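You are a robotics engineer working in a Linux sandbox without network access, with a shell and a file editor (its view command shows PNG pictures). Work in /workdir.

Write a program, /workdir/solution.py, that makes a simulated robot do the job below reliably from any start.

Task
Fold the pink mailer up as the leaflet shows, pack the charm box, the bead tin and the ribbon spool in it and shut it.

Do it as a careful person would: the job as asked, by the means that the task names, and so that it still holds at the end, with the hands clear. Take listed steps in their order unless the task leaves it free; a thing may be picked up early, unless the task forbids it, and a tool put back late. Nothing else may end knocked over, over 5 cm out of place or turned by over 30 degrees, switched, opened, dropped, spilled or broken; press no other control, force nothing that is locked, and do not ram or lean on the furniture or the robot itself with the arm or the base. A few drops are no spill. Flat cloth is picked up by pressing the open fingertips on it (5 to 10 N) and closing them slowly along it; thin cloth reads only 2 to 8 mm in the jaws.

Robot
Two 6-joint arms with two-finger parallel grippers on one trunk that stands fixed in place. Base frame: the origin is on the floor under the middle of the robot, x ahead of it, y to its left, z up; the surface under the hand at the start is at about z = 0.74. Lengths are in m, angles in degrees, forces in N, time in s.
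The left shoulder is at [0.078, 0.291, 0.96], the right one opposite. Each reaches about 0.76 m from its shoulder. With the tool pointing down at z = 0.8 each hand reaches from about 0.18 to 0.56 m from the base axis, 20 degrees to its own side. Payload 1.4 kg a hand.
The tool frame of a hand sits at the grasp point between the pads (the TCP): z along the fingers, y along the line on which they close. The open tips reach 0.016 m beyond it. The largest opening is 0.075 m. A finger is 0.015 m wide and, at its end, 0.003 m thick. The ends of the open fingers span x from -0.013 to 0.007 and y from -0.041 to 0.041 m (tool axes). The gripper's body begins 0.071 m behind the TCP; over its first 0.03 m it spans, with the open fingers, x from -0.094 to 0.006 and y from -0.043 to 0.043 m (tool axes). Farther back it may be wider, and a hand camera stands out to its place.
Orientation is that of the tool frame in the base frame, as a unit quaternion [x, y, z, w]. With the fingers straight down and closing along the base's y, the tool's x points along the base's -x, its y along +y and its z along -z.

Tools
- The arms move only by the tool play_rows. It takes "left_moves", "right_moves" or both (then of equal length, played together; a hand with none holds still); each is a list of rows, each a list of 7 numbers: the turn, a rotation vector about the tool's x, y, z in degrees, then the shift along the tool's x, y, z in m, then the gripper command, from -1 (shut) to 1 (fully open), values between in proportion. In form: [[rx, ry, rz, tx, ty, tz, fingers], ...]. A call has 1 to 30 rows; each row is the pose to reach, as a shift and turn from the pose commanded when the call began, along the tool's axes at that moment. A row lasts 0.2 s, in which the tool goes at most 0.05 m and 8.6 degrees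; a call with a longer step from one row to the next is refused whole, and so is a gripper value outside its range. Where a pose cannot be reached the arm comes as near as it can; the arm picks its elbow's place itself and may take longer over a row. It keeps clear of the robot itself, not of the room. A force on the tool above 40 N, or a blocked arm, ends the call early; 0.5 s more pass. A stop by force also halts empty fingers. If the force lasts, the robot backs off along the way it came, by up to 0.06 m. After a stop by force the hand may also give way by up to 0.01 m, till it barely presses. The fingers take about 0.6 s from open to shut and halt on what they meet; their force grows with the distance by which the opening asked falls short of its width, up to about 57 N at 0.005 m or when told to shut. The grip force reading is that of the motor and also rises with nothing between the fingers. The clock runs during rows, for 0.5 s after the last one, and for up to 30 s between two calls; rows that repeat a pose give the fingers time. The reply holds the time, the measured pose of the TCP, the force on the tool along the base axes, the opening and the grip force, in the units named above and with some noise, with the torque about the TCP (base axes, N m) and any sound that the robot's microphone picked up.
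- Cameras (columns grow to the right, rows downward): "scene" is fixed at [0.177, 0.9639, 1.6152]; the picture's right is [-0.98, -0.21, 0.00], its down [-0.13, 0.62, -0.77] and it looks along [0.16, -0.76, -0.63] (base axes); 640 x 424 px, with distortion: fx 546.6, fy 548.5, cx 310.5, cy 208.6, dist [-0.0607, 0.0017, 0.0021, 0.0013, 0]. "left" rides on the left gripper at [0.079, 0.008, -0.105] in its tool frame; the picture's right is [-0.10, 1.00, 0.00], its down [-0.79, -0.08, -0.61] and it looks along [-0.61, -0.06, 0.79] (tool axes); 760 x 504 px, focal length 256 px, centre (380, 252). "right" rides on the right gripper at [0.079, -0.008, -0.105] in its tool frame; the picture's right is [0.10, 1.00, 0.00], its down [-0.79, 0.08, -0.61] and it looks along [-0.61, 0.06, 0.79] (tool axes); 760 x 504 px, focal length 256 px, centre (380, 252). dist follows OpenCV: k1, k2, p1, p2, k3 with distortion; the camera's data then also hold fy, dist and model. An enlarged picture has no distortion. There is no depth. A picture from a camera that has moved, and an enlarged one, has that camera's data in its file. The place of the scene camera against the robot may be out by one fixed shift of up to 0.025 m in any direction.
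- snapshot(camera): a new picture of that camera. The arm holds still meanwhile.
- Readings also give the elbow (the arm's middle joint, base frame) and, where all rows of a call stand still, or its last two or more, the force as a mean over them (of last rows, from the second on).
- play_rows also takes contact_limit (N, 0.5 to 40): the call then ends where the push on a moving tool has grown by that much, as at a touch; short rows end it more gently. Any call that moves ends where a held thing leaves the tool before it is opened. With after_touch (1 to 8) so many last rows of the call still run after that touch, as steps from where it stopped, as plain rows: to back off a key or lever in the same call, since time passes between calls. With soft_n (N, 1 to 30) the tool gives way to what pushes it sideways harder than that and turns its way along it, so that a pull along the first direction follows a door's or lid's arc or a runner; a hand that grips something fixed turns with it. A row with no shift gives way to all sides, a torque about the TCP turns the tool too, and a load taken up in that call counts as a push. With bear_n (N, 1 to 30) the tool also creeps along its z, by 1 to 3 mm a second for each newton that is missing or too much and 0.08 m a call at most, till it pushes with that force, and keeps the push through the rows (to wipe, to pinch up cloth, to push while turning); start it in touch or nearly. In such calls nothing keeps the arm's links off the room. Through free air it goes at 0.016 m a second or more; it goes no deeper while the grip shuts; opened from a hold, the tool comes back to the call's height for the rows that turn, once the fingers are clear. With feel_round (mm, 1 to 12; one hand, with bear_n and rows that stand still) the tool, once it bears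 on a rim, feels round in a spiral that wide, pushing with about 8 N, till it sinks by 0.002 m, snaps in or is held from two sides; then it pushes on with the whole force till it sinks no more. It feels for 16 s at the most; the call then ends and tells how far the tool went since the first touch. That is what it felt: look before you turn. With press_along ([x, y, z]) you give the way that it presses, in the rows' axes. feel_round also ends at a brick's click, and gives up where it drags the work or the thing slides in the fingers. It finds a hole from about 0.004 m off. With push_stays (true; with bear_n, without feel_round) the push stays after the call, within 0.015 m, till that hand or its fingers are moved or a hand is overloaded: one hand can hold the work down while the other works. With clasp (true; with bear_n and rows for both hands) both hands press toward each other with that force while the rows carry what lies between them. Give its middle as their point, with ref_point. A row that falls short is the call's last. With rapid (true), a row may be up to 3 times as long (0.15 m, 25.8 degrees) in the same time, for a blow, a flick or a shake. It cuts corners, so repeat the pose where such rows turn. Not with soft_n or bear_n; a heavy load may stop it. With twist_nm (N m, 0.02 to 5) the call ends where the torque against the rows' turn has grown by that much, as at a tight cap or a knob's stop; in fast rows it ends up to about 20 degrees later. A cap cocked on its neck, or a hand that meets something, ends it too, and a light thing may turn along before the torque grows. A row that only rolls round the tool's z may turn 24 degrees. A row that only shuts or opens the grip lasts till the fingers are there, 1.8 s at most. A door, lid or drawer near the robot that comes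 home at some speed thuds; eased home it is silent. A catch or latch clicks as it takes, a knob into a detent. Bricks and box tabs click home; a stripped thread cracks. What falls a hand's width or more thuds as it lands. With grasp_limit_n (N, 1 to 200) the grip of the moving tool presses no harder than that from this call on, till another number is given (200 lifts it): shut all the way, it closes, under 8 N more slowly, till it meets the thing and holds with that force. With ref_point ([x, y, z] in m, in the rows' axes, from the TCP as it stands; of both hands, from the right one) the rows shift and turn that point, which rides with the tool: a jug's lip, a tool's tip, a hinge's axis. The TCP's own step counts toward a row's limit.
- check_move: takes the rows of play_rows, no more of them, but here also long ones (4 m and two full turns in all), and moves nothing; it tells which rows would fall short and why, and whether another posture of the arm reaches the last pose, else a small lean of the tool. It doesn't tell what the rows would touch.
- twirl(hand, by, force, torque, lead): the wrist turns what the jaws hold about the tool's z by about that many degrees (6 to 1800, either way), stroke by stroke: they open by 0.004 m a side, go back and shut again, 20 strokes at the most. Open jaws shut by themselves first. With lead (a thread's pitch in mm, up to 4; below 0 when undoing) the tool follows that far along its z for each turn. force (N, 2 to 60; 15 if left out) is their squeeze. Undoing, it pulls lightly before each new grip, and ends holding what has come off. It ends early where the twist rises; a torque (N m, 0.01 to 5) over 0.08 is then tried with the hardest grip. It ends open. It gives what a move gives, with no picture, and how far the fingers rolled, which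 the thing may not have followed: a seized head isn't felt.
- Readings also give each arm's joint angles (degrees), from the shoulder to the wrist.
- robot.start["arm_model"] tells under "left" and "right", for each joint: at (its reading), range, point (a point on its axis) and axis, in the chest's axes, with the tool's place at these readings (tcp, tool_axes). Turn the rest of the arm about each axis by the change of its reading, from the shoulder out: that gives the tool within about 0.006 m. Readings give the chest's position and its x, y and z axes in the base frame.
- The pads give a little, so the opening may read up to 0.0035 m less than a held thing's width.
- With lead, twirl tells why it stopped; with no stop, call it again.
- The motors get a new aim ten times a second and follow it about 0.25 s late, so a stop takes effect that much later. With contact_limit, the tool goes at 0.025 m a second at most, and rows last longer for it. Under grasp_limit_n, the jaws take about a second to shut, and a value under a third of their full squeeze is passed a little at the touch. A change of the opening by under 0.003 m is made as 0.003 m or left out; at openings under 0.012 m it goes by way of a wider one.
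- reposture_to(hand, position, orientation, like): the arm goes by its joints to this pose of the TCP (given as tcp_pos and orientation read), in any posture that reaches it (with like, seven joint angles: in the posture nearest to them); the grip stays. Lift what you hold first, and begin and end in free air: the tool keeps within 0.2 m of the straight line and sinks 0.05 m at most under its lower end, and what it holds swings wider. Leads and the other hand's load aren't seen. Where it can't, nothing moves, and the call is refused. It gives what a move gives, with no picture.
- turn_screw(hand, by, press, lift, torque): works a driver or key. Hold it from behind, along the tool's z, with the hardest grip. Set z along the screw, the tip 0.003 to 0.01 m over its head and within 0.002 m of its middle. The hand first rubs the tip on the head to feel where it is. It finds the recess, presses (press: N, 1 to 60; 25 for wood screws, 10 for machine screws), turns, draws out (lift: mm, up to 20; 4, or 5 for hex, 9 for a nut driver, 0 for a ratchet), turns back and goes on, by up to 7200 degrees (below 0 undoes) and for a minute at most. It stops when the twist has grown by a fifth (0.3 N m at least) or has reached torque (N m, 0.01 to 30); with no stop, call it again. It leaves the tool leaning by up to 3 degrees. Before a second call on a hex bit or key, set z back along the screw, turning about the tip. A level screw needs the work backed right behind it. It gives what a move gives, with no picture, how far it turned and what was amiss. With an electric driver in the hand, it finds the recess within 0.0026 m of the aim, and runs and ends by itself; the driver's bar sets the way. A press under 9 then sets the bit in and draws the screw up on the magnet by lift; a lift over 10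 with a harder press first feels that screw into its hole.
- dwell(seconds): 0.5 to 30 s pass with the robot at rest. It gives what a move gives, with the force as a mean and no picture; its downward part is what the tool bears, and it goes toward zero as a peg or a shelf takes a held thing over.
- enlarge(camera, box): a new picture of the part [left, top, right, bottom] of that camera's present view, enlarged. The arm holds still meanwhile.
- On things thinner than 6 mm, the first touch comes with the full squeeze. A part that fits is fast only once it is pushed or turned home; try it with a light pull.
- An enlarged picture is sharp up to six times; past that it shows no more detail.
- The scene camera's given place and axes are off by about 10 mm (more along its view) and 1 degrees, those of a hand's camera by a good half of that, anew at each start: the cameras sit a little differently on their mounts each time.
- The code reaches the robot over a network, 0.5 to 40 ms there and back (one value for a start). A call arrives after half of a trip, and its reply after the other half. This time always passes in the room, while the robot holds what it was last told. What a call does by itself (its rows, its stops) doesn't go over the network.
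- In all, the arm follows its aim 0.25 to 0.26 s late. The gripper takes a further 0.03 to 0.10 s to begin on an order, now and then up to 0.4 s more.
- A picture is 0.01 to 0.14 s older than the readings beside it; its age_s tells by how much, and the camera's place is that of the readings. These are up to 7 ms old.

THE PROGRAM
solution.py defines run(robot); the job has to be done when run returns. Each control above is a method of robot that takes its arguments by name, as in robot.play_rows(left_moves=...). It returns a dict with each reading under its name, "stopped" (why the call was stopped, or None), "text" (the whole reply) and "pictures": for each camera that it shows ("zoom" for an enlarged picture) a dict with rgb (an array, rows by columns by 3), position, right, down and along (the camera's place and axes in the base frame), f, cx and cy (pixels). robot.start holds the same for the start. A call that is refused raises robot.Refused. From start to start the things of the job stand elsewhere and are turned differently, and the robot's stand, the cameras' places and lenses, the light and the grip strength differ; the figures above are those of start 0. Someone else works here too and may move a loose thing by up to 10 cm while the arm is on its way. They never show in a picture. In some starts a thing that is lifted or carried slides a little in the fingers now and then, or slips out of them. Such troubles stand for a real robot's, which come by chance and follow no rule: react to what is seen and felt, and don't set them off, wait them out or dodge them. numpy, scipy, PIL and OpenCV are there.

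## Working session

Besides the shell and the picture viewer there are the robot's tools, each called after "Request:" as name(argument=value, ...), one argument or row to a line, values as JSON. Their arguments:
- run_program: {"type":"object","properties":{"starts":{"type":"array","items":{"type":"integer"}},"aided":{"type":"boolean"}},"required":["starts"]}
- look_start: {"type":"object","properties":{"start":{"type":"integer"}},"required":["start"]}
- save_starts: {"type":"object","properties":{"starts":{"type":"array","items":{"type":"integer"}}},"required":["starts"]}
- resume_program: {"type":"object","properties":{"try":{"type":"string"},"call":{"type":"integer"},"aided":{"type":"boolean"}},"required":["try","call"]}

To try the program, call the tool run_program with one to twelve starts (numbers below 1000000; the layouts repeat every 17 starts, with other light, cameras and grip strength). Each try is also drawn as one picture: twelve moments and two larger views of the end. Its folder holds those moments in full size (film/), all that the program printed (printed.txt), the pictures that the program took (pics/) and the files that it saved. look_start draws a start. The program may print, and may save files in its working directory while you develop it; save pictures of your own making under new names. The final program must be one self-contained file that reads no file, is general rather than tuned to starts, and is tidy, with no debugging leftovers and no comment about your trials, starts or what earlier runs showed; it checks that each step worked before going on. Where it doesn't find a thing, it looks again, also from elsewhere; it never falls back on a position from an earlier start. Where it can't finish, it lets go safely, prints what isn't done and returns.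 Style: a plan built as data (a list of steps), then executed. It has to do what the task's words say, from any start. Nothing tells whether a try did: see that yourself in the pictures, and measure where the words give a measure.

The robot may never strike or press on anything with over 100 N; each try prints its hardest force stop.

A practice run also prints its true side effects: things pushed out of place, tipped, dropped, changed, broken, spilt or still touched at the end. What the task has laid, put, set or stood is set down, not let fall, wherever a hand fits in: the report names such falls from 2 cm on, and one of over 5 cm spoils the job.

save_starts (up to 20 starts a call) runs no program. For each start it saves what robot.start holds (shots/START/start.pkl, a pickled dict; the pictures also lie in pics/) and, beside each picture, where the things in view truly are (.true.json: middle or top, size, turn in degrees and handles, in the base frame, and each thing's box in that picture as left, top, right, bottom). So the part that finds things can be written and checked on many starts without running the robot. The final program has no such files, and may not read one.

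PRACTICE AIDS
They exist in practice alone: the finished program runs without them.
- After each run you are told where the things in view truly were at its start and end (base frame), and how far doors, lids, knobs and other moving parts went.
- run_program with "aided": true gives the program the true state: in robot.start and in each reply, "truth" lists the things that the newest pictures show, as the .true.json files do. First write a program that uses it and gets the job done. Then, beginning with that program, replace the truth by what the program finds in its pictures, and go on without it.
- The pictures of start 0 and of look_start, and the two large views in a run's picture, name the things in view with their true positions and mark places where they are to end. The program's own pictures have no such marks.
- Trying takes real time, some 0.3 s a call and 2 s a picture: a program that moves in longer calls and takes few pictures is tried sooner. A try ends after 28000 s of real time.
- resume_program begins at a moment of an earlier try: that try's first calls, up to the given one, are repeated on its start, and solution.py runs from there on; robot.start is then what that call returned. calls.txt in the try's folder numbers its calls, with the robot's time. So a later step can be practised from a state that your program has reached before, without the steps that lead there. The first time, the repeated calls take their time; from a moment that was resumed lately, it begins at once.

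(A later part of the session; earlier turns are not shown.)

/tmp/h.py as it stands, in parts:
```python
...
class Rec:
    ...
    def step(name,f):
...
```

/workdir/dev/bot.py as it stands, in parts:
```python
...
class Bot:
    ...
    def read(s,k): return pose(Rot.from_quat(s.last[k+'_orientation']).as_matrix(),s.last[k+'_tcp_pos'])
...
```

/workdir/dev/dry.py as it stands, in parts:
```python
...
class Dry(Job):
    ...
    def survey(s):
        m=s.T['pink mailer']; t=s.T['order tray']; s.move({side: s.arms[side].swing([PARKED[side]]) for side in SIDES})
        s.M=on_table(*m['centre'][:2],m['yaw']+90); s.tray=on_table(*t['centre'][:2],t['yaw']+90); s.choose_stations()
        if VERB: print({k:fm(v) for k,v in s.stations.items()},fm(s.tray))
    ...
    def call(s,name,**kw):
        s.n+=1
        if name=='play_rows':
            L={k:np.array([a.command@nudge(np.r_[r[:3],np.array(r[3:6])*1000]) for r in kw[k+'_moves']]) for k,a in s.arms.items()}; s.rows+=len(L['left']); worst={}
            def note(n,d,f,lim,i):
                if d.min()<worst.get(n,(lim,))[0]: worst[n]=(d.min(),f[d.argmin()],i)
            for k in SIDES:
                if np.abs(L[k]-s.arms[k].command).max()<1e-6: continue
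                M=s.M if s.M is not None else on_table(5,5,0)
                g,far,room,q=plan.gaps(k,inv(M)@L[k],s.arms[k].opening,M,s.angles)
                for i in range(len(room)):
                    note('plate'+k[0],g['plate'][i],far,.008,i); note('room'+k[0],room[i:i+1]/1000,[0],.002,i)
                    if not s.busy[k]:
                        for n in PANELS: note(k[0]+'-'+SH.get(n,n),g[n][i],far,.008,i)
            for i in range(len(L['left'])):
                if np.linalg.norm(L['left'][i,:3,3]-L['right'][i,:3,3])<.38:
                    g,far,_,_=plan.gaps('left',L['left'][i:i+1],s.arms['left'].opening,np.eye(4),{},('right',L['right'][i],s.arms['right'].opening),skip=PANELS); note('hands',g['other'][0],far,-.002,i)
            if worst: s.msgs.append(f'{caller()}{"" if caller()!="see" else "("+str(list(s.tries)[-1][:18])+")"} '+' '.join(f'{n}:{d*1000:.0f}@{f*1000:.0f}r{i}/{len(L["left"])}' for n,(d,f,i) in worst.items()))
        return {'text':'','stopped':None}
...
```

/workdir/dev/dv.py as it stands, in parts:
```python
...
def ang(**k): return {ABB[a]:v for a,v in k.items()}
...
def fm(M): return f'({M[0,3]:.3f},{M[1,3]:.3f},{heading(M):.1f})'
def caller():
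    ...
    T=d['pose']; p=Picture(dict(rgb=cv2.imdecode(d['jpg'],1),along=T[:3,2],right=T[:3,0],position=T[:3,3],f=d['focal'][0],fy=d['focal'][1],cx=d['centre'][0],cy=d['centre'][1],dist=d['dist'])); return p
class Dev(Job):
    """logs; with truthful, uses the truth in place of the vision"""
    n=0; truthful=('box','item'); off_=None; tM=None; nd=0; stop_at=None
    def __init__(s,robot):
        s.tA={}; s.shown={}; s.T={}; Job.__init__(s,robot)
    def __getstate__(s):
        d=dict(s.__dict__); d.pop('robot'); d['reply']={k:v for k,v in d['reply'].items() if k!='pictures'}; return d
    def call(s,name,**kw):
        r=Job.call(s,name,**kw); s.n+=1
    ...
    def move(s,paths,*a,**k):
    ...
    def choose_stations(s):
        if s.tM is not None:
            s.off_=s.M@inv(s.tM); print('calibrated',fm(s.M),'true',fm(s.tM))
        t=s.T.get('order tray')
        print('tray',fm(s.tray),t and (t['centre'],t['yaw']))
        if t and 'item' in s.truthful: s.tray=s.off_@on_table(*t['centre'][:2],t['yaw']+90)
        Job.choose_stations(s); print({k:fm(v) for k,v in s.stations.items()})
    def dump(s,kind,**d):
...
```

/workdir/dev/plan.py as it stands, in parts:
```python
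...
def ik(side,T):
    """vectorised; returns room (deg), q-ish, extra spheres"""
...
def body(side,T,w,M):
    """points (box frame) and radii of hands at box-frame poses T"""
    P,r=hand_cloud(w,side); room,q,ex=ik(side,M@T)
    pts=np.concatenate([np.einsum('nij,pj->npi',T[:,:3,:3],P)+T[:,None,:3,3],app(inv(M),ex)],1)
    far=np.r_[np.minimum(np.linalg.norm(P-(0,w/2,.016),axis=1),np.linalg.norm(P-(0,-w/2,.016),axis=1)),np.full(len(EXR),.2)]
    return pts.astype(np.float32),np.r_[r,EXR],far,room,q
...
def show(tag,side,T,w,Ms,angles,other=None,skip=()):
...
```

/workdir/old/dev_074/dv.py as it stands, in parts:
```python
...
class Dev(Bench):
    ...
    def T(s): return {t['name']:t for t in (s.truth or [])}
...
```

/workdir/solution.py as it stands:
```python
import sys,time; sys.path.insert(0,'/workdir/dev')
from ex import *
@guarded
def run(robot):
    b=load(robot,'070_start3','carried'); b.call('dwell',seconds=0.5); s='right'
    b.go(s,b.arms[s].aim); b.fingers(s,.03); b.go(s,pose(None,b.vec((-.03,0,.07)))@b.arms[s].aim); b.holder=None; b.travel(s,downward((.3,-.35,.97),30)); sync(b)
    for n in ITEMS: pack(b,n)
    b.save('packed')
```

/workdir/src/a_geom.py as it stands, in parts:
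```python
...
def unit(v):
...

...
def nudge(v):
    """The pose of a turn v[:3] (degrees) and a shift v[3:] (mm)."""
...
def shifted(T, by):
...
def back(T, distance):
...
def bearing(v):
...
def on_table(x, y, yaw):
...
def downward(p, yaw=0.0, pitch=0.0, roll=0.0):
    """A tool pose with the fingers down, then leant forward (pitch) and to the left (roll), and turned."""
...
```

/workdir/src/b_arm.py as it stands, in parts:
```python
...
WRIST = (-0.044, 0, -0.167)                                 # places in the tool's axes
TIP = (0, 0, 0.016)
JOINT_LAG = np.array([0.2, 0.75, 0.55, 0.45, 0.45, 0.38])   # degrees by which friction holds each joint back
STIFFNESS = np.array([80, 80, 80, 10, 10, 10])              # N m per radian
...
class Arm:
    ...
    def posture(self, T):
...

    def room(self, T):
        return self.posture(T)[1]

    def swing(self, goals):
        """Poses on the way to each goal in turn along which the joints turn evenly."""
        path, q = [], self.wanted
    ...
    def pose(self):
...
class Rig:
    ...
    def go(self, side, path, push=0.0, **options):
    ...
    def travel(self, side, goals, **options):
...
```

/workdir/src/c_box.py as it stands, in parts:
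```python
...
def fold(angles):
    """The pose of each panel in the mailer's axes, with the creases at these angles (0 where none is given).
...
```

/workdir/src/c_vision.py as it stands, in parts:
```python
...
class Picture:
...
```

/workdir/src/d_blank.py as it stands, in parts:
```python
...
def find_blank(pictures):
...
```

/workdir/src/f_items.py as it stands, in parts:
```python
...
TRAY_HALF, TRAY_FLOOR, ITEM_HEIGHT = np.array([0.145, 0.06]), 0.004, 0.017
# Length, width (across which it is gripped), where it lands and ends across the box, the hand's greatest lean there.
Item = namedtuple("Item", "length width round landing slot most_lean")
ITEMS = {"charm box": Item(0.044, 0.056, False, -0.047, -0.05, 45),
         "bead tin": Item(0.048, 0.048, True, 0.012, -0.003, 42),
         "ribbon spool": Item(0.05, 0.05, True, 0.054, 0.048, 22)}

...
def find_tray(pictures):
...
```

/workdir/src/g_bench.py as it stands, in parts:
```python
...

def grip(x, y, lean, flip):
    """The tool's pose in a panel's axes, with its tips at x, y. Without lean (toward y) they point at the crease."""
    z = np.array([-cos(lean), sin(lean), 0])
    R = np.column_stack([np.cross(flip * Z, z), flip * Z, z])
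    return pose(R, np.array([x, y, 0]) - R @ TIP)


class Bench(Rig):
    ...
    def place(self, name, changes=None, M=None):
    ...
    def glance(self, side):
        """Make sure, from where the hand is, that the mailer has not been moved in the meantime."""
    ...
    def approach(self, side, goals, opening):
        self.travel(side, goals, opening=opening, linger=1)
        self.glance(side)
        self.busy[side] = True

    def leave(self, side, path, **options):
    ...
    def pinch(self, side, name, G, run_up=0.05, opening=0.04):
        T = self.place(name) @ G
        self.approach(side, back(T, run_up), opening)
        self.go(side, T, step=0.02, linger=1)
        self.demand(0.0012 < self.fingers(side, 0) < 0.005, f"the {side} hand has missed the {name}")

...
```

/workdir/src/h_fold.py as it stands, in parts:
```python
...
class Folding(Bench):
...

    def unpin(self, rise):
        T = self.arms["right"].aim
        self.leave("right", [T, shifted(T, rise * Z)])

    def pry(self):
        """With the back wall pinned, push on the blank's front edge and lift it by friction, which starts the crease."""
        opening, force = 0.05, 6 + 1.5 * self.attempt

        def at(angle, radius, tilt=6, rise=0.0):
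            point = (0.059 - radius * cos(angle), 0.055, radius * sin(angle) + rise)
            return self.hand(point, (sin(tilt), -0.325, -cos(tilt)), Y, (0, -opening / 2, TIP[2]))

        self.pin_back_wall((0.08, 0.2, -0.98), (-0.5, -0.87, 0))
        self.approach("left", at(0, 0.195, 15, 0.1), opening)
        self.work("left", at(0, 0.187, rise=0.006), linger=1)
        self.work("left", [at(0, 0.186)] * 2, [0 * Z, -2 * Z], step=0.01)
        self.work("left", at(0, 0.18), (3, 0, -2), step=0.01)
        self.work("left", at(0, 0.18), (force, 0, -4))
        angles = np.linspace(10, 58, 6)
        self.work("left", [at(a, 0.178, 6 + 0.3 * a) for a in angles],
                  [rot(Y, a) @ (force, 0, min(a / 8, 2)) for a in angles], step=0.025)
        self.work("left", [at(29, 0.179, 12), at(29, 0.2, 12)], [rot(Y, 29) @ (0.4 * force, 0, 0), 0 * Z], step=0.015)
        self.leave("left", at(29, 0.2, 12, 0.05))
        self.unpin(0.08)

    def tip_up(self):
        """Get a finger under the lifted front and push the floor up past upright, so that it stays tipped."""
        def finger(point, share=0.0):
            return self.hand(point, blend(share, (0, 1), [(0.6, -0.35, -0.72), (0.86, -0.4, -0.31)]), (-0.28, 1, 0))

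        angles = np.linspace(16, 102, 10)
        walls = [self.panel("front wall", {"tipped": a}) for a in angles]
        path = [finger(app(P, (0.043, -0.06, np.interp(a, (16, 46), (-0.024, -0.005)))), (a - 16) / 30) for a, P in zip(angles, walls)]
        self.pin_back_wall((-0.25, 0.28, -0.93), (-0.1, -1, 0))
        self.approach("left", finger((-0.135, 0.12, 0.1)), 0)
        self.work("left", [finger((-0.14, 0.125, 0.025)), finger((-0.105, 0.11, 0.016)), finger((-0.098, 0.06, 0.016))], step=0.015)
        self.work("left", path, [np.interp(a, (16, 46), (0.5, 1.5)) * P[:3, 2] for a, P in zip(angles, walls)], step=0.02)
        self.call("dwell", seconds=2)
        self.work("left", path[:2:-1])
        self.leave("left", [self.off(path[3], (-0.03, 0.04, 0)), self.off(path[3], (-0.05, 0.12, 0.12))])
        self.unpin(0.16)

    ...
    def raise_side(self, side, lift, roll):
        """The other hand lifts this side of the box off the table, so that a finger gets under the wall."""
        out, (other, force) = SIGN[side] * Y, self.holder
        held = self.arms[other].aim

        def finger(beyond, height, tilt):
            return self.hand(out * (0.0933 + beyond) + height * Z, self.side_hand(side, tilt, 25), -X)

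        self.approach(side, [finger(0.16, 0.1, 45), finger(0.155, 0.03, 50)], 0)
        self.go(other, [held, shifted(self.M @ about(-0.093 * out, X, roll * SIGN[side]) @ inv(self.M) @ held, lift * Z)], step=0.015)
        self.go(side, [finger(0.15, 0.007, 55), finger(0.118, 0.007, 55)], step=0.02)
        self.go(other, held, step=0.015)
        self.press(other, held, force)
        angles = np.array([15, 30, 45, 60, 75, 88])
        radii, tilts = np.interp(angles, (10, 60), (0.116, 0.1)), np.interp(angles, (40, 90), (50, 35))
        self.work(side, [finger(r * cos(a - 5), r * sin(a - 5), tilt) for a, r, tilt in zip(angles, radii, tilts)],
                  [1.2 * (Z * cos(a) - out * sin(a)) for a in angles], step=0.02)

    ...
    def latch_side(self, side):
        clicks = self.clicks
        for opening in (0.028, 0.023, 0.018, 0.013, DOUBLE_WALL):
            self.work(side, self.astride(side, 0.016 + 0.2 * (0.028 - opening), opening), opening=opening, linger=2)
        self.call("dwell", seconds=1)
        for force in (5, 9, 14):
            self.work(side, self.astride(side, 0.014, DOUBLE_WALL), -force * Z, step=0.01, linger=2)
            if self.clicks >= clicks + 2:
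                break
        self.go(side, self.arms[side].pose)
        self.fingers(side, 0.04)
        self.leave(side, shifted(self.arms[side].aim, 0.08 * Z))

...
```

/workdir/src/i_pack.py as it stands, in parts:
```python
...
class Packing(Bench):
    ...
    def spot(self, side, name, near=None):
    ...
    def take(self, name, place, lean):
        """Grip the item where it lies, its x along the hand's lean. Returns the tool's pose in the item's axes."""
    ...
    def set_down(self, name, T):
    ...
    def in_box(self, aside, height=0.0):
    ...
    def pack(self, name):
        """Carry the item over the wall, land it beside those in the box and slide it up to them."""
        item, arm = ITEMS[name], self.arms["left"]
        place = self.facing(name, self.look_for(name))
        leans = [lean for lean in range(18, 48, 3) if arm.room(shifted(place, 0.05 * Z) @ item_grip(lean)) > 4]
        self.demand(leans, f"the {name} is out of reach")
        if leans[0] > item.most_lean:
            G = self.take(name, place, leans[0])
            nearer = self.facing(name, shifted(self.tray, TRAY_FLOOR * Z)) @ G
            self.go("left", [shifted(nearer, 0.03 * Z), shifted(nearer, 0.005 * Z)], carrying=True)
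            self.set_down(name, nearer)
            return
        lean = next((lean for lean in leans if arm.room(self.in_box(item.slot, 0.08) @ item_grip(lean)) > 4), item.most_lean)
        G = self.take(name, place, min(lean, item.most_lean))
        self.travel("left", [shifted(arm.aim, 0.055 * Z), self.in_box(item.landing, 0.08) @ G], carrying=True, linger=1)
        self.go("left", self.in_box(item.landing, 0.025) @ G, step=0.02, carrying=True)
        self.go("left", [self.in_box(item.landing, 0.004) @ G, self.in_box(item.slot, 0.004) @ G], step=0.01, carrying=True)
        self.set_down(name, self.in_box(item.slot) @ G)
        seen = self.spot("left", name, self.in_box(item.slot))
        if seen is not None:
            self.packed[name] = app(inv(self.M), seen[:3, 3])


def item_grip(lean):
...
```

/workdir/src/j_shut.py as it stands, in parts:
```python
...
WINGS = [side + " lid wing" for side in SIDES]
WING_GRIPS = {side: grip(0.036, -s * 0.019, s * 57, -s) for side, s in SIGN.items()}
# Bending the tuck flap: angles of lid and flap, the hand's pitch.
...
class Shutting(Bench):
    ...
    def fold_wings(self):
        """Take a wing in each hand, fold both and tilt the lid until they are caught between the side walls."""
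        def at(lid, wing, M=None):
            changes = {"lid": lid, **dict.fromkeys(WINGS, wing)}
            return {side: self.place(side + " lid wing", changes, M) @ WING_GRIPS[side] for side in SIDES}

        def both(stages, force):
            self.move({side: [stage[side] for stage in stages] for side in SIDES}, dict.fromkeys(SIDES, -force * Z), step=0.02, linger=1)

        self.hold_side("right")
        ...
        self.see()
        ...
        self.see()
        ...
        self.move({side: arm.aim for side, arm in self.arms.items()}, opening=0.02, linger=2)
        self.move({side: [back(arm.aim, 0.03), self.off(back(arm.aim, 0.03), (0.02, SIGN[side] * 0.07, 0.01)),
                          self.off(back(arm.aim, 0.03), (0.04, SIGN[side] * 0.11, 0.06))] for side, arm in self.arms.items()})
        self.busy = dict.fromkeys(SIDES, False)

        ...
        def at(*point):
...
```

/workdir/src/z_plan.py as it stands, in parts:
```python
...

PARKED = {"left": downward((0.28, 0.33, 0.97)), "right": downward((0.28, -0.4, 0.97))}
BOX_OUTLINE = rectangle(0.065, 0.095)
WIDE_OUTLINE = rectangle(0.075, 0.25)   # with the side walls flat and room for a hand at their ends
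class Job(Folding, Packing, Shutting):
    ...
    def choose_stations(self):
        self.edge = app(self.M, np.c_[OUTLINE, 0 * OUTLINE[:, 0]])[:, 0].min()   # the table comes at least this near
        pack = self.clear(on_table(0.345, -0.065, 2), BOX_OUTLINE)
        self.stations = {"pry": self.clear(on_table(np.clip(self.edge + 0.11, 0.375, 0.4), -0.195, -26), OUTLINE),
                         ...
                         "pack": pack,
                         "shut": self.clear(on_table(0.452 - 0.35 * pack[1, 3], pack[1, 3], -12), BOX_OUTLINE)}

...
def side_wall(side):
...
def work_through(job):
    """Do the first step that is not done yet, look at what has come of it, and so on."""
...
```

```bash
cd /workdir && cat > /tmp/t.py <<'EOF'
import sys; sys.path.insert(0,'/workdir/dev')
from dv import *
import plan
A={**ang(FW=89,BW=90),**side_wall('left'),**side_wall('right')}
def room(side,M,lid,w,G): return plan.ik(side,(M@fold({**A,**ang(LID=lid,LLW=w,RLW=w)})[side+' lid wing']@G)[None])
for lean,a in((62,.072),(66,.072),(70,.072)):
  G={s:grip(.036,-SIGN[s]*(a-.0528),SIGN[s]*lean,-SIGN[s]) for s in SIDES}
  print('lean',lean)
  for y in(-.065,-.125):
    print(' pinch',y,[(x,yaw,int(room('left',on_table(x,y,yaw),-20,0,G['left'])[0][0]),int(room('right',on_table(x,y,yaw),0,0,G['right'])[0][0])) for x in(.33,.345,.36) for yaw in(8,12)])
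    for x in(.46,.48,.5):
        print('  ',y,x,'  '.join(f'{yaw}:'+' '.join('/'.join(str(int(room(s,on_table(x,y,yaw),lid,91,G[s])[0][0])) for s in SIDES) for lid in(5,44,52)) for yaw in(4,-4,-12)))
  for s,lid,w in(('left',-20,0),('right',0,0),('left',44,90),('left',52,90)):
    B={**A,**ang(LID=lid,LLW=w,RLW=w)}; plan.show(f'{lid}',s,fold(B)[s+' lid wing']@G[s],.003,[on_table(.345,-.065,8) if lid<5 else on_table(.48,-.065,-8)],B,skip=(s+' lid wing',))
EOF
python3 /tmp/t.py
```

```text
lean 62
 pinch -0.065 [(0.33, 8, 23, 31), (0.33, 12, 28, 28), (0.345, 8, 20, 29), (0.345, 12, 25, 26), (0.36, 8, 16, 27), (0.36, 12, 22, 24)]
   -0.065 0.46 4:45/64 21/19 16/-5  -4:45/59 31/23 16/0  -12:44/54 32/23 11/8
   -0.065 0.48 4:39/63 23/22 18/-2  -4:39/60 33/26 18/1  -12:37/55 34/26 13/9
   -0.065 0.5 4:33/57 25/24 20/1  -4:32/59 35/28 19/4  -12:30/56 35/28 15/11
 pinch -0.125 [(0.33, 8, 23, 22), (0.33, 12, 29, 18), (0.345, 8, 20, 22), (0.345, 12, 26, 18), (0.36, 8, 15, 22), (0.36, 12, 23, 18)]
   -0.125 0.46 4:26/65 16/13 11/-13  -4:27/63 26/15 22/-11  -12:26/59 37/17 21/-5
   -0.125 0.48 4:19/65 18/16 14/-9  -4:19/64 28/18 24/-7  -12:18/59 39/21 22/-2
   -0.125 0.5 4:9/63 20/19 16/-4  -4:10/63 30/21 26/-3  -12:7/59 41/25 24/0
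-20      z[-0.3 -0.47 -0.83] x[-0.16 0.88 -0.44] room [20] q [42 71 68 -34 53] TF:10@118
0        z[-0 0.47 -0.88] x[-0 -0.88 -0.47] room [30] q [24 95 58 28 -85] TF:10@118
44       z[0.95 -0 -0.31] x[-0.31 0 -0.95] room [36] q [35 129 -52 35 -13] TF:2@103
52       z[0.98 -0 -0.17] x[-0.17 0 -0.98] room [15] q [43 132 -73 38 -8] table:1@158 TF:2@103 LIW:10@21 LWT:10@21 LOW:12@22 LFE:15@22 FW:16@37
lean 66
 pinch -0.065 [(0.33, 8, 18, 30), (0.33, 12, 23, 28), (0.345, 8, 15, 29), (0.345, 12, 21, 26), (0.36, 8, 11, 27), (0.36, 12, 17, 24)]
   -0.065 0.46 4:39/57 23/24 18/5  -4:38/56 33/25 26/10  -12:36/54 42/26 20/20
   -0.065 0.48 4:33/56 25/28 20/8  -4:32/55 35/29 27/12  -12:29/53 43/28 22/21
   -0.065 0.5 4:25/51 27/32 22/11  -4:24/53 37/33 29/14  -12:21/51 44/30 24/22
 pinch -0.125 [(0.33, 8, 17, 24), (0.33, 12, 23, 21), (0.345, 8, 13, 24), (0.345, 12, 20, 21), (0.36, 8, 7, 24), (0.36, 12, 16, 20)]
   -0.125 0.46 4:19/60 19/17 14/-2  -4:19/60 28/17 24/0  -12:16/58 38/19 30/7
   -0.125 0.48 4:10/59 21/22 16/1  -4:9/58 30/22 26/3  -12:5/57 40/23 31/9
   -0.125 0.5 4:-3/57 23/26 18/5  -4:-6/57 32/26 28/6  -12:-18/55 42/27 33/11
-20      z[-0.31 -0.41 -0.86] x[-0.14 0.91 -0.38] room [16] q [45 66 72 -31 53] TF:3@118 LID:14@50
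0        z[-0 0.41 -0.91] x[-0 -0.91 -0.41] room [29] q [24 94 59 24 -83] TF:3@118 LID:14@50
44       z[0.93 -0 -0.37] x[-0.37 0 -0.93] room [41] q [33 127 -43 34 -16] TF:1@109 LID:16@50
52       z[0.97 -0 -0.24] x[-0.24 0 -0.97] room [25] q [40 131 -63 37 -11] TF:1@109 table:12@158 LIW:12@21 LWT:12@21 LOW:13@22 LID:16@50
lean 70
 pinch -0.065 [(0.33, 8, 14, 30), (0.33, 12, 19, 28), (0.345, 8, 10, 29), (0.345, 12, 16, 26), (0.36, 8, 6, 27), (0.36, 12, 12, 24)]
   -0.065 0.46 4:33/51 26/26 20/16  -4:31/50 35/28 31/21  -12:28/49 46/29 30/23
   -0.065 0.48 4:26/49 28/30 22/18  -4:23/48 37/31 33/23  -12:20/47 47/31 31/25
   -0.065 0.5 4:17/44 30/35 24/20  -4:14/46 39/35 35/25  -12:8/45 49/33 33/27
 pinch -0.125 [(0.33, 8, 11, 27), (0.33, 12, 17, 23), (0.345, 8, 6, 26), (0.345, 12, 14, 23), (0.36, 8, -5, 24), (0.36, 12, 9, 22)]
   -0.125 0.46 4:10/54 23/20 16/9  -4:8/54 31/20 26/12  -12:3/53 40/22 36/17
   -0.125 0.48 4:-2/52 24/24 18/12  -4:-7/52 33/24 28/14  -12:-30/51 42/26 39/20
   -0.125 0.5 4:-30/50 26/29 20/15  -4:-30/50 34/29 30/17  -12:-30/49 44/30 40/22
-20      z[-0.32 -0.34 -0.88] x[-0.12 0.94 -0.32] room [11] q [48 60 77 -28 53] TF:-0@118 LID:11@50
0        z[-0 0.34 -0.94] x[-0 -0.94 -0.34] room [29] q [25 94 59 20 -81] TF:-0@118 LID:11@50
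44       z[0.9 -0 -0.44] x[-0.44 0 -0.9] room [43] q [31 124 -34 32 -18] TF:-0@96 LID:12@50
52       z[0.95 -0 -0.31] x[-0.31 0 -0.95] room [34] q [37 130 -54 35 -13] TF:-0@96 LID:12@50 LIW:13@21 LWT:13@21 LOW:14@22
```

```bash
cd /workdir && python3 - <<'EOF'
def sub(p,*pairs):
    p='/workdir/'+p; s=open(p).read()
    for a,b in zip(pairs[::2],pairs[1::2]):
        assert a in s,(p,a); s=s.replace(a,b)
    open(p,'w').write(s)
open('/workdir/dev/ed.py','w').write('''def sub(p,*pairs):
    p='/workdir/'+p; s=open(p).read()
    for a,b in zip(pairs[::2],pairs[1::2]):
        assert a in s,(p,a); s=s.replace(a,b)
    open(p,'w').write(s)
''')
sub('src/j_shut.py','grip(0.036, -s * 0.019, s * 57, -s)','grip(0.038, -s * 0.019, s * 65, -s)')
sub('src/z_plan.py','on_table(0.345, -0.065, 2)','on_table(0.34, -0.065, 10)','on_table(0.452 - 0.35 * pack[1, 3], pack[1, 3], -12)','on_table(0.47, pack[1, 3], -12)',
 '''PARKED = {"left": downward((0.28, 0.33, 0.97)), "right": downward((0.28, -0.4, 0.97))}
''','')
sub('src/g_bench.py','''def grip(x, y, lean, flip):''','''PARKED = {"left": downward((0.28, 0.33, 0.97)), "right": downward((0.28, -0.45, 0.97))}


def grip(x, y, lean, flip):''',
'''        self.travel(side, goals, opening=opening, linger=1)
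        self.glance(side)
''','''        """Bring a hand up to the mailer. The other one, unless it is at work there, makes room."""
        goals = {side: np.reshape(goals, (-1, 4, 4))}
        if not self.busy[OTHER[side]]:
            goals[OTHER[side]] = [PARKED[OTHER[side]]]
        self.arms[side].opening = opening
        self.move({side: self.arms[side].swing(poses) for side, poses in goals.items()}, linger=1)
        self.glance(side)
''','''        self.approach(side, back(T, run_up), opening)
''','''        early = shifted(back(T, run_up + 0.02), 0.03 * Z)
        self.approach(side, [early] * int(self.arms[side].room(early) > 3) + [back(T, run_up)], opening)
''')
EOF
export OMP_NUM_THREADS=1; time python3 dev/dry.py 2>&1 | tail -70
```

```text
multiprocessing.pool.RemoteTraceback: 
"""
Traceback (most recent call last):
  File "/workdir/dev/dry.py", line 55, in one
    with contextlib.redirect_stdout(sys.stdout if VERB else io.StringIO()): work_through(s)
                                                                            ~~~~~~~~~~~~^^^
  File "/workdir/src/z_plan.py", line 92, in work_through
    job.perform(step)
    ~~~~~~~~~~~^^^^^^
  File "/workdir/dev/dry.py", line 27, in perform
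    try: step.action(s); s.see(step.outcome)
         ~~~~~~~~~~~^^^
  File "/workdir/dev/dry.py", line 14, in survey
    m=s.T['pink mailer']; t=s.T['order tray']; s.move({side: s.arms[side].swing([PARKED[side]]) for side in SIDES})
                            ~~~^^^^^^^^^^^^^^
KeyError: 'order tray'
"""

The above exception was the direct cause of the following exception:

Traceback (most recent call last):
  File "/workdir/dev/dry.py", line 66, in <module>
    for k,m,n,r,t in Pool(2).map(one,ks):
                     ~~~~~~~~~~~^^^^^^^^
KeyError: 'order tray'
real	0m53.061s
user	1m34.534s
sys	0m0.143s
```

```bash
cd /workdir && python3 - <<'EOF'
import sys; sys.path.insert(0,'dev')
from ed import sub
sub('dev/dry.py',"t=s.T['order tray']; ","","s.tray=on_table(*t['centre'][:2],t['yaw']+90)","s.tray=true_tray(s.T)")
sub('dev/dv.py',"class Dev(Job):","def true_tray(T):\n    return on_table(*T['bead tin']['centre'][:2],bearing(np.subtract(T['charm box']['centre'],T['ribbon spool']['centre'])))\nclass Dev(Job):",
"""        t=s.T.get('order tray')
        print('tray',fm(s.tray),t and (t['centre'],t['yaw']))
        if t and 'item' in s.truthful: s.tray=s.off_@on_table(*t['centre'][:2],t['yaw']+90)
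""","""        t=all(n in s.T for n in ITEMS); print('tray',fm(s.tray),t and fm(true_tray(s.T)))
""")
EOF
cat > /tmp/t.py <<'EOF'
import sys; sys.path.insert(0,'/workdir/dev')
from dry import *
for k in range(17):
    s=Dry(k); P=[Picture(p) for p in s.robot.start['pictures'].values()]
    M,sc=find_blank(P); T,st=find_tray(P); m=s.T['pink mailer']
    print(k,fm(M),round(sc,2),m['centre'][:2],m['yaw']+90,'|',fm(T),round(st,2),fm(true_tray(s.T)))
EOF
export OMP_NUM_THREADS=1; python3 /tmp/t.py; time python3 dev/dry.py 2>&1 | tail -70
```

```text
0 (0.300,-0.150,-9.0) 0.85 [0.296, -0.156] -8.0 | (0.390,0.225,6.0) 0.83 (0.372,0.225,-174.9)
1 (0.425,-0.230,30.0) 0.87 [0.409, -0.252] 27.0 | (0.465,0.135,3.0) 0.74 (0.466,0.110,-174.9)
2 (0.320,-0.090,-36.0) 0.81 [0.325, -0.088] -32.0 | (0.380,0.195,-15.0) 0.78 (0.376,0.199,-13.2)
3 (0.340,-0.135,3.0) 0.85 [0.344, -0.135] 7.0 | (0.120,-0.095,-90.0) 0.6 (0.422,0.152,167.1)
4 (0.460,-0.270,-27.0) 0.8 [0.441, -0.286] -29.0 | (0.560,0.050,-9.0) 0.56 (0.548,0.051,-176.8)
5 (0.425,-0.240,-18.0) 0.78 [0.421, -0.225] -24.0 | (0.180,-0.700,-90.0) 0.51 (0.512,0.115,9.9)
6 (0.305,-0.155,-6.0) 0.84 [0.297, -0.157] -7.0 | (0.375,0.225,-3.0) 0.64 (0.340,0.211,174.3)
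7 (0.390,-0.150,3.0) 0.9 [0.389, -0.14] 5.0 | (0.405,0.165,3.0) 0.72 (0.392,0.172,-173.9)
8 (0.425,-0.095,27.0) 0.79 [0.428, -0.105] 25.0 | (0.470,0.240,-6.0) 0.76 (0.445,0.246,175.9)
9 (0.280,-0.195,3.0) 0.83 [0.285, -0.196] 5.0 | (0.360,0.165,-15.0) 0.67 (0.356,0.168,165.2)
10 (0.365,-0.090,-15.0) 0.8 [0.352, -0.097] -17.0 | (0.380,0.215,-9.0) 0.58 (0.363,0.201,-7.0)
11 (0.435,-0.160,15.0) 0.86 [0.421, -0.144] 16.0 | (0.500,0.135,-9.0) 0.68 (0.464,0.154,168.4)
12 (0.435,-0.150,-30.0) 0.83 [0.434, -0.154] -30.0 | (0.455,0.170,3.0) 0.69 (0.459,0.166,-179.4)
13 (0.330,-0.130,-15.0) 0.91 [0.325, -0.124] -15.0 | (0.345,0.195,0.0) 0.83 (0.337,0.195,-179.4)
14 (0.275,-0.110,-36.0) 0.81 [0.275, -0.115] -37.0 | (0.375,0.160,0.0) 0.76 (0.360,0.162,-177.8)
15 (0.355,-0.220,6.0) 0.76 [0.35, -0.231] 5.0 | (0.445,0.110,15.0) 0.66 (0.440,0.096,-163.9)
16 (0.275,-0.205,-15.0) 0.73 [0.284, -0.196] -17.0 | (0.345,0.150,0.0) 0.84 (0.355,0.154,-177.4)
1 TROUBLE fold the lid's wings in the right hand cannot reach [0.405 -0.258 0.889] [40, 171]
4 TROUBLE fold the back wall up the left hand cannot reach [0.416 -0.098 0.839] [129, 118]
5 TROUBLE pack the charm box the left hand cannot reach [0.595 0.129 0.85] [73, 70]
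15 TROUBLE fold the right ears in the right hand cannot reach [0.381 -0.463 0.905] [65, 158]
slide:43 plater 0:5 2:5 6:7 13:6
slide:44 plater 0:-8 2:-8 6:-5 13:-6
slide:45 plater 0:-4 2:-5 3:-2 6:0 7:6 9:5 13:-5 15:-1
work_through:92 l-LLW all 0..3
latch_side:272 plater all 1..3
take:33 platel 0:-20 2:-20 6:-20 7:-17 9:-20 10:-20 13:-20 14:-20 16:-20
take:37 platel 0:-11 2:-9 6:-11 7:-7 9:-11 10:-10 13:-11 14:-10 16:-10
tuck:70 roomr all -1..-1
fold_ear:176 roomr 1:-2 5:-5
fold_ear:177 roomr 1:-1 5:-5
take:26 l-LLW 1:-1 3:6 9:1 14:3 16:2
slide:47 plater 3:-2 15:-3
tip_up:92 platel 3:5
work_through:92 rooml 4:2 5:-3
pry:76 rooml 4:0
unpin:59 roomr 4:-4 11:2
work_through:92 roomr 4:-1
slide:40 rooml 5:2
roll_side:264 rooml 5:-1
take:26 rooml 5:-9
take:33 rooml 5:-4
take:37 rooml 5:-3
take:26 l-TF 9:5 16:8
real	1m23.603s
user	2m39.082s
sys	0m0.171s
```

```bash
cd /workdir && export OMP_NUM_THREADS=1; for k in 1 4 5 15; do python3 dev/dry.py $k 2>&1 | grep -e "^{" -e TROUBLE; done
```

```text
{'pry': '(0.375,-0.195,-26.0)', 'fold': '(0.390,-0.120,-65.0)', 'work': '(0.358,-0.225,0.0)', 'pack': '(0.340,-0.075,10.0)', 'shut': '(0.470,-0.075,-12.0)'} (0.466,0.110,-174.9)
TROUBLE fold the lid's wings in the right hand cannot reach [0.405 -0.258 0.889] [40, 171]
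{'pry': '(0.391,-0.250,-26.0)', 'fold': '(0.390,-0.185,-65.0)', 'work': '(0.358,-0.280,0.0)', 'pack': '(0.340,-0.085,10.0)', 'shut': '(0.470,-0.135,-12.0)'} (0.548,0.051,-176.8)
TROUBLE fold the back wall up the left hand cannot reach [0.416 -0.098 0.839] [129, 118]
{'pry': '(0.376,-0.195,-26.0)', 'fold': '(0.390,-0.125,-65.0)', 'work': '(0.358,-0.235,0.0)', 'pack': '(0.340,-0.085,10.0)', 'shut': '(0.470,-0.085,-12.0)'} (0.512,0.115,9.9)
TROUBLE pack the charm box the left hand cannot reach [0.595 0.129 0.85] [73, 70]
{'pry': '(0.375,-0.205,-26.0)', 'fold': '(0.390,-0.135,-65.0)', 'work': '(0.358,-0.265,0.0)', 'pack': '(0.340,-0.110,10.0)', 'shut': '(0.470,-0.110,-12.0)'} (0.440,0.096,-163.9)
TROUBLE fold the right ears in the right hand cannot reach [0.381 -0.463 0.905] [65, 158]
```

```bash
cd /workdir && python3 - <<'EOF'
import sys; sys.path.insert(0,'dev')
from ed import sub
sub('src/b_arm.py','''    def room(self, T):
        return self.posture(T)[1]
''','''    def room(self, T):
        """The degrees left to the nearest joint stop, or the millimetres between the hand and the robot's own plate."""
        x, _, z = app(T, BULGES).T
        return min(self.posture(T)[1], 1000 * np.hypot(np.maximum(x - PLATE[0], 0), np.maximum(z - PLATE[1], 0)).min() - 20)
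''','''JOINT_LAG = ''','''BULGES = [(0.084, 0, -0.118), (-0.078, 0, -0.085), WRIST]
PLATE = (0.175, 0.86)                                       # x and z of the upper front edge of the plate under the arms
JOINT_LAG = ''')
sub('src/j_shut.py','''        self.move({side: [back(arm.aim, 0.03), self.off(back(arm.aim, 0.03), (0.02, SIGN[side] * 0.07, 0.01)),
                          self.off(back(arm.aim, 0.03), (0.04, SIGN[side] * 0.11, 0.06))] for side, arm in self.arms.items()})
''','''        out = {side: self.off(back(arm.aim, 0.03), (0.02, SIGN[side] * 0.07, 0.01)) for side, arm in self.arms.items()}
        self.move({side: [back(arm.aim, 0.03), out[side], self.off(out[side] @ pose(rot(Y, 30)), (0.02, SIGN[side] * 0.05, 0.05))]
                   for side, arm in self.arms.items()})
''')
sub('src/i_pack.py','''        leans = [lean for lean in range(18, 48, 3) if arm.room(shifted(place, 0.05 * Z) @ item_grip(lean)) > 4]
''','''        leans = [lean for lean in sorted(range(0, 48, 3), key=lambda lean: abs(lean - 19))
                 if min(arm.room(shifted(place, height * Z) @ item_grip(lean)) for height in (0, 0.05)) > 4]
''','''        lean = next((lean for lean in leans if arm.room(self.in_box(item.slot, 0.08) @ item_grip(lean)) > 4), item.most_lean)
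        G = self.take(name, place, min(lean, item.most_lean))
        self.travel("left", [shifted(arm.aim, 0.055 * Z), self.in_box(item.landing, 0.08) @ G], carrying=True, linger=1)
        self.go("left", self.in_box(item.landing, 0.025) @ G, step=0.02, carrying=True)
        self.go("left", [self.in_box(item.landing, 0.004) @ G, self.in_box(item.slot, 0.004) @ G], step=0.01, carrying=True)
        self.set_down(name, self.in_box(item.slot) @ G)
        seen = self.spot("left", name, self.in_box(item.slot))
''','''        G = self.take(name, place, leans[0])
        slot = max(item.slot, -0.021 - 0.0016 * leans[0])   # the less the hand leans, the more room its back needs
        while arm.room(self.in_box(slot, 0.08) @ G) < 3 and slot < -0.02:
            slot += 0.005
        landing = min(0.054, max([slot] + [at[1] + (ITEMS[other].length + item.length) / 2 + 0.01 for other, at in self.packed.items()]))
        inward = 0.04 * unit((arm.points[0] - place[:3, 3]) * (1, 1, 0)) * (leans[0] > 20)
        self.travel("left", [shifted(arm.aim, inward + 0.055 * Z), self.in_box(landing, 0.08) @ G], carrying=True, linger=1)
        self.go("left", self.in_box(landing, 0.025) @ G, step=0.02, carrying=True)
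        self.go("left", [self.in_box(landing, 0.004) @ G, self.in_box(slot, 0.004) @ G], step=0.01, carrying=True)
        self.set_down(name, self.in_box(slot) @ G)
        seen = self.spot("left", name, self.in_box(slot))
''')
sub('src/f_items.py','where it lands and ends across the box','its place across the box','round landing slot','round slot','-0.047, -0.05','-0.05','0.012, -0.003','-0.003','0.054, 0.048','0.048')
EOF
cat > dev/reach.py <<'EOF'
import sys; sys.path.insert(0,'/workdir/dev')
from dry import *
REC={}
class Rec(Dry):
    def call(s,name,**kw):
        if name=='play_rows' and s.M is not None:
            for k,a in s.arms.items():
                L=np.array([a.command@nudge(np.r_[r[:3],np.array(r[3:6])*1000]) for r in kw[k+'_moves']])
                if s.busy[k] and np.abs(L-a.command).max()>1e-6: REC.setdefault(s.cur,[]).extend((k,caller(),T) for T in np.concatenate([a.command[None],L])[::2]@np.eye(4) for T in [inv(s.M)@T])
        return {'text':'','stopped':None}
    def perform(s,step): s.cur=step.what; Dry.perform(s,step)
def record(k=3):
    s=Rec(k)
    try: work_through(s)
    except Trouble: print(s.msgs)
def worst(steps,M,skip=('carry',),only=None):
    out=(99,'')
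    for side in SIDES:
        R=[(c,T) for st in REC if any(x in st for x in steps) for k,c,T in REC[st] if k==side and (only is None or only(c))]
        if not R: continue
        W=M@np.array([T for c,T in R]); r=plan.ik(side,W)[0]
        B=np.einsum('nij,pj->npi',W[:,:3,:3],np.array(BULGES))+W[:,None,:3,3]; pl=1000*np.hypot(np.maximum(B[...,0]-.175,0),np.maximum(B[...,2]-.86,0)).min(1)-20
        if r.min()<out[0]: out=(r.min(),side[0]+R[r.argmin()][0])
        if pl.min()+4<out[0]: out=(pl.min()+4,'P'+side[0]+R[pl.argmin()][0])
    return out
def table(steps,xs,ys,yaws,**k):
    print(steps)
    for x in xs:
        for y in ys: print(f' {x} {y}',' '.join('%3d:%3d %-11s'%(yaw,w[0],w[1].replace('fold_','').replace('_side','')[:4]+w[1][w[1].find(':'):]) for yaw in yaws for w in [worst(steps,on_table(x,y,yaw),**k)]))
EOF
cat > /tmp/t.py <<'EOF'
import sys; sys.path.insert(0,'/workdir/dev')
from reach import *
record()
table(['pry','start the back'],(.375,.39),(-.195,-.25),(-14,-20,-26,-32,-38))
table(['fold the back'],(.37,.39),(-.12,-.15,-.18),(-55,-60,-65,-70,-75))
table(['fold the front'],(.37,.39),(-.12,-.15,-.18),(-55,-60,-65,-70,-75),only=lambda c:int(c.split(':')[1])>110)
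for st in(['right ears'],['left ears','stand both'],['right side'],['left side']):
    table(st,(.358,.38),(-.195,-.23,-.27),(-20,-10,0,10,20))
table(['tuck','press the'],(.45,.47),(-.065,-.135),(-20,-12,-4,4))
EOF
export OMP_NUM_THREADS=1; python3 /tmp/t.py
```

```text
The mailer is folded, packed and shut.
['pry', 'start the back']
 0.375 -0.195 -14: -4 runp:59     -20:  0 runp:59     -26:  4 runp:59     -32:  8 runp:59     -38: 12 runp:59    
 0.375 -0.25 -14: -6 runp:59     -20: -2 runp:59     -26:  0 runp:59     -32:  3 lpry:76     -38: -1 lpry:76    
 0.39 -0.195 -14:-11 runp:59     -20: -4 runp:59     -26:  0 runp:59     -32:  5 runp:59     -38: 10 runp:59    
 0.39 -0.25 -14:-13 runp:59     -20: -8 runp:59     -26: -3 runp:59     -32: -6 lpry:76     -38:-30 lpry:76    
['fold the back']
 0.37 -0.12 -55:  4 rbac:131    -60: 11 rbac:131    -65: 18 rbac:131    -70: 20 rbac:131    -75: 16 lhol:118   
 0.37 -0.15 -55: -1 rbac:131    -60:  5 rbac:131    -65: 11 rbac:131    -70: 11 lhol:118    -75:  0 lhol:118   
 0.37 -0.18 -55: -9 rbac:131    -60: -1 rbac:131    -65:  3 lhol:118    -70:-15 lhol:118    -75:-30 lhol:118   
 0.39 -0.12 -55:  2 rbac:131    -60: 10 rbac:131    -65: 18 rbac:131    -70: 13 lhol:118    -75:  3 lhol:118   
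 0.39 -0.15 -55: -4 rbac:131    -60:  3 rbac:131    -65:  8 lhol:118    -70: -4 lhol:118    -75:-30 lhol:118   
 0.39 -0.18 -55:-12 rbac:131    -60: -3 rbac:131    -65:-30 lhol:118    -70:-30 lhol:118    -75:-30 lhol:118   
['fold the front']
 0.37 -0.12 -55: 21 rfro:114    -60: 22 rfro:114    -65: 24 rfro:114    -70: 26 rfro:114    -75: 29 rfro:114   
 0.37 -0.15 -55: 20 rfro:114    -60: 21 rfro:114    -65: 22 rfro:114    -70: 24 rfro:114    -75: 26 rfro:114   
 0.37 -0.18 -55: 20 rfro:114    -60: 20 rfro:114    -65: 21 rfro:114    -70: 22 rfro:114    -75: 24 rfro:114   
 0.39 -0.12 -55: 21 rfro:114    -60: 22 rfro:114    -65: 24 rfro:114    -70: 26 rfro:114    -75: 28 rfro:114   
 0.39 -0.15 -55: 20 rfro:114    -60: 21 rfro:114    -65: 22 rfro:114    -70: 24 rfro:114    -75: 26 rfro:114   
 0.39 -0.18 -55: 20 rfro:114    -60: 20 rfro:114    -65: 21 rfro:114    -70: 22 rfro:114    -75: 24 rfro:114   
['right ears']
 0.358 -0.195 -20:-16 Prea:177    -10: 17 rear:177      0:  4 rear:177     10:-30 rear:177     20:-30 rear:177   
 0.358 -0.23 -20:-16 Prea:177    -10:  9 rear:177      0: -3 rear:177     10:-30 rear:177     20:-30 rear:177   
 0.358 -0.27 -20:-16 Prea:177    -10:  0 rear:177      0:-30 rear:177     10:-30 rear:177     20:-30 rear:177   
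 0.38 -0.195 -20:  3 Prea:177    -10: 15 rear:177      0:  0 rear:177     10:-30 rear:177     20:-30 rear:177   
 0.38 -0.23 -20:  3 Prea:177    -10:  7 rear:177      0:-10 rear:177     10:-30 rear:177     20:-30 rear:177   
 0.38 -0.27 -20:  3 Prea:177    -10: -1 rear:177      0:-30 rear:177     10:-30 rear:177     20:-30 rear:177   
['left ears', 'stand both']
 0.358 -0.195 -20:-30 lear:177    -10:  6 lear:178      0: 20 lear:181     10: -1 Plea:177     20:-16 Plea:177   
 0.358 -0.23 -20:-30 lear:177    -10:-16 lear:178      0: 10 rear:159     10: -2 rear:159     20:-16 Plea:177   
 0.358 -0.27 -20:-30 lear:177    -10:-30 lear:177      0:  0 rear:159     10:-11 rear:159     20:-22 rear:159   
 0.38 -0.195 -20:-30 lear:177    -10:-30 lear:177      0: 22 rear:159     10:  7 rear:159     20:-16 Plea:177   
 0.38 -0.23 -20:-30 lear:177    -10:-30 lear:177      0: 12 rear:159     10:  0 rear:159     20:-16 Plea:177   
 0.38 -0.27 -20:-30 lear:177    -10:-30 lear:177      0:  2 rear:159     10: -9 rear:159     20:-20 rear:159   
['right side']
 0.358 -0.195 -20:-30 lsid:222    -10:-30 lsid:222      0:  4 Prla:275     10: 12 lsid:222     20:-10 rrai:244   
 0.358 -0.23 -20:-30 lsid:222    -10:-30 lsid:222      0:  4 Prla:275     10:  1 rrai:244     20:-30 rrai:244   
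 0.358 -0.27 -20:-30 lsid:222    -10:-30 lsid:222      0:  4 Prla:275     10:-30 rrai:244     20:-30 rrai:244   
 0.38 -0.195 -20:-30 lsid:222    -10:-30 lsid:222      0:  5 lsid:222     10: 11 rrai:244     20:-30 rrai:244   
 0.38 -0.23 -20:-30 lsid:222    -10:-30 lsid:222      0:  7 lsid:222     10: -2 rrai:244     20:-30 rrai:244   
 0.38 -0.27 -20:-30 lsid:222    -10:-30 lsid:222      0:  5 rrai:244     10:-30 rrai:244     20:-30 rrai:244   
['left side']
 0.358 -0.195 -20:  2 Prra:243    -10: 12 Prra:243      0: 19 Plla:272     10:-16 Plra:244     20:-16 Plra:244   
 0.358 -0.23 -20:  2 Prra:243    -10:  5 lrol:264      0:  3 lrol:264     10:-16 Plra:244     20:-30 lrol:264   
 0.358 -0.27 -20:-30 lrol:264    -10:-30 lrol:264      0:-30 lrol:264     10:-30 lrol:264     20:-30 lrol:264   
 0.38 -0.195 -20: 17 lrol:264    -10: 19 lrol:264      0: 18 lrol:264     10:  0 Plra:244     20:-16 Plra:244   
 0.38 -0.23 -20:-14 lrol:264    -10: -9 lrol:264      0:-12 lrol:264     10:-30 lrol:264     20:-30 lrol:264   
 0.38 -0.27 -20:-30 lrol:264    -10:-30 lrol:264      0:-30 lrol:264     10:-30 lrol:264     20:-30 lrol:264   
['tuck', 'press the']
 0.45 -0.065 -20:  1 rtuc:72     -12:  8 rtuc:72      -4: 13 rtuc:72       4: 15 lpro:52    
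 0.45 -0.135 -20: 14 rtuc:72     -12: 18 rtuc:72      -4: 22 rtuc:72       4: 17 lpro:52    
 0.47 -0.065 -20:-30 rtuc:72     -12: -1 rtuc:72      -4:  9 rtuc:72       4: 15 rtuc:72    
 0.47 -0.135 -20: 12 rtuc:72     -12: 16 rtuc:72      -4: 20 rtuc:72       4: 21 lpro:52    
```

```bash
cd /workdir && python3 - <<'EOF'
import sys; sys.path.insert(0,'dev')
from ed import sub
sub('src/h_fold.py','''        self.go(side, [finger(0.15, 0.007, 55), finger(0.118, 0.007, 55)], step=0.02)
''','''        self.go(side, [finger(0.145, 0.016, 55), finger(0.13, 0.008, 55), finger(0.116, 0.007, 55)], step=0.02)
''','''    def unpin(self, rise):
        T = self.arms["right"].aim
        self.leave("right", [T, shifted(T, rise * Z)])
''','''    def unpin(self):
        T = self.arms["right"].aim
        self.leave("right", [T, shifted(T, 0.08 * Z)])
''','self.unpin(0.08)','self.unpin()','self.unpin(0.16)','self.unpin()',
'''        self.leave(side, shifted(self.arms[side].aim, 0.08 * Z))''','''        self.leave(side, self.off(self.arms[side].aim, (0.012, 0, 0.08)))''')
EOF
cat > /tmp/t.py <<'EOF'
import sys; sys.path.insert(0,'/workdir/dev')
from reach import *
record()
table(['right ears'],(.358,.37),(-.195,-.225,-.255),(-16,-12,-8,-4,0))
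table(['left ears','stand both'],(.358,.37),(-.195,-.225,-.255),(-8,-4,0,4))
table(['right side'],(.345,.358,.37),(-.195,-.225,-.255),(-2,1,4,7))
table(['left side'],(.358,.37),(-.195,-.225,-.255),(-12,-8,-4,0),only=lambda c:'roll' not in c and 'latch' not in c)
table(['left side'],(.358,.37),(-.16,-.18,-.195),(-12,-8,-4,0),only=lambda c:'roll' in c or 'latch' in c or 'hold' in c)
EOF
export OMP_NUM_THREADS=1; python3 /tmp/t.py
```

```text
The mailer is folded, packed and shut.
['right ears']
 0.358 -0.195 -16: -2 Prea:177    -12: 13 Prea:177     -8: 14 rear:177     -4:  9 rear:177      0:  4 rear:177   
 0.358 -0.225 -16: -2 Prea:177    -12: 13 Prea:177     -8:  8 rear:177     -4:  3 rear:177      0: -2 rear:177   
 0.358 -0.255 -16: -2 Prea:177    -12:  6 rear:177     -8:  1 rear:177     -4: -3 rear:177      0:-10 rear:177   
 0.37 -0.195 -16:  9 Prea:177    -12: 18 rear:177     -8: 13 rear:177     -4:  8 rear:177      0:  2 rear:177   
 0.37 -0.225 -16:  9 Prea:177    -12: 12 rear:177     -8:  7 rear:177     -4:  1 rear:177      0: -4 rear:177   
 0.37 -0.255 -16:  9 Prea:177    -12:  5 rear:177     -8:  0 rear:177     -4: -6 rear:177      0:-30 rear:177   
['left ears', 'stand both']
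 0.358 -0.195  -8: 15 lear:178     -4: 21 rear:177      0: 20 lear:181      4: 15 rear:159   
 0.358 -0.225  -8:  6 lear:178     -4: 18 rear:159      0: 12 rear:159      4:  6 rear:159   
 0.358 -0.255  -8:-15 lear:178     -4:  9 rear:159      0:  3 rear:159      4: -1 rear:159   
 0.37 -0.195  -8:  7 lear:178     -4: 21 lstr:194      0: 21 lear:181      4: 15 rear:159   
 0.37 -0.225  -8: -7 lear:178     -4: 16 lear:178      0: 13 rear:159      4:  7 rear:159   
 0.37 -0.255  -8:-30 lear:177     -4:  5 lear:178      0:  5 rear:159      4:  0 rear:159   
['right side']
 0.345 -0.195  -2:-11 Prla:275      1: -6 Prla:272      4: -1 Prla:272      7:  4 Prla:275   
 0.345 -0.225  -2:-11 Prla:275      1: -6 Prla:272      4: -1 Prla:272      7:  4 Prla:275   
 0.345 -0.255  -2:-11 Prla:275      1: -6 Prla:272      4: -1 Prla:272      7:  4 Prla:275   
 0.358 -0.195  -2:  1 Prla:275      1:  6 Prla:272      4:  8 lsid:222      7: 10 lsid:222   
 0.358 -0.225  -2:  1 Prla:275      1:  6 Prla:272      4: 10 lsid:222      7: 13 lsid:222   
 0.358 -0.255  -2:  1 Prla:275      1:  6 Prla:272      4: 10 rrai:244      7:  5 rrai:244   
 0.37 -0.195  -2:  5 lsid:222      1:  6 lsid:222      4:  8 lsid:222      7: 10 lsid:222   
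 0.37 -0.225  -2:  6 lsid:222      1:  8 lsid:222      4: 10 lsid:222      7: 12 lsid:222   
 0.37 -0.255  -2:  8 lsid:222      1: 10 lsid:222      4:  9 rrai:244      7:  3 rrai:244   
['left side']
 0.358 -0.195 -12:  9 Prho:213     -8: 14 Prra:243     -4: 19 Prho:213      0: 25 Prsi:232   
 0.358 -0.225 -12:  9 Prho:213     -8: 14 Prra:243     -4: 19 Prho:213      0: 25 Prsi:232   
 0.358 -0.255 -12:  9 Prho:213     -8: 14 Prra:243     -4: 19 Prho:213      0: 25 Prsi:232   
 0.37 -0.195 -12: 21 Prho:213     -8: 26 Prra:243     -4: 31 Prho:213      0: 28 lrai:249   
 0.37 -0.225 -12: 21 Prho:213     -8: 26 Prra:243     -4: 31 Prho:213      0: 29 lrai:244   
 0.37 -0.255 -12: 21 Prho:213     -8: 26 Prra:243     -4: 31 Prho:213      0: 30 lrai:244   
['left side']
 0.358 -0.16 -12:  9 Prho:213     -8: 14 Prho:213     -4: 19 Prho:213      0: 19 Plla:275   
 0.358 -0.18 -12:  9 Prho:213     -8: 14 Prho:213     -4: 19 Prho:213      0: 19 Plla:275   
 0.358 -0.195 -12:  9 Prho:213     -8: 14 Prho:213     -4: 19 Prho:213      0: 19 Plla:275   
 0.37 -0.16 -12: 21 Prho:213     -8: 26 Prho:213     -4: 31 Prho:213      0: 31 Plla:275   
 0.37 -0.18 -12: 21 Prho:213     -8: 26 Prho:213     -4: 29 lrol:264      0: 29 lrol:264   
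 0.37 -0.195 -12: 21 Prho:213     -8: 22 lrol:264     -4: 22 lrol:264      0: 22 lrol:264   
```

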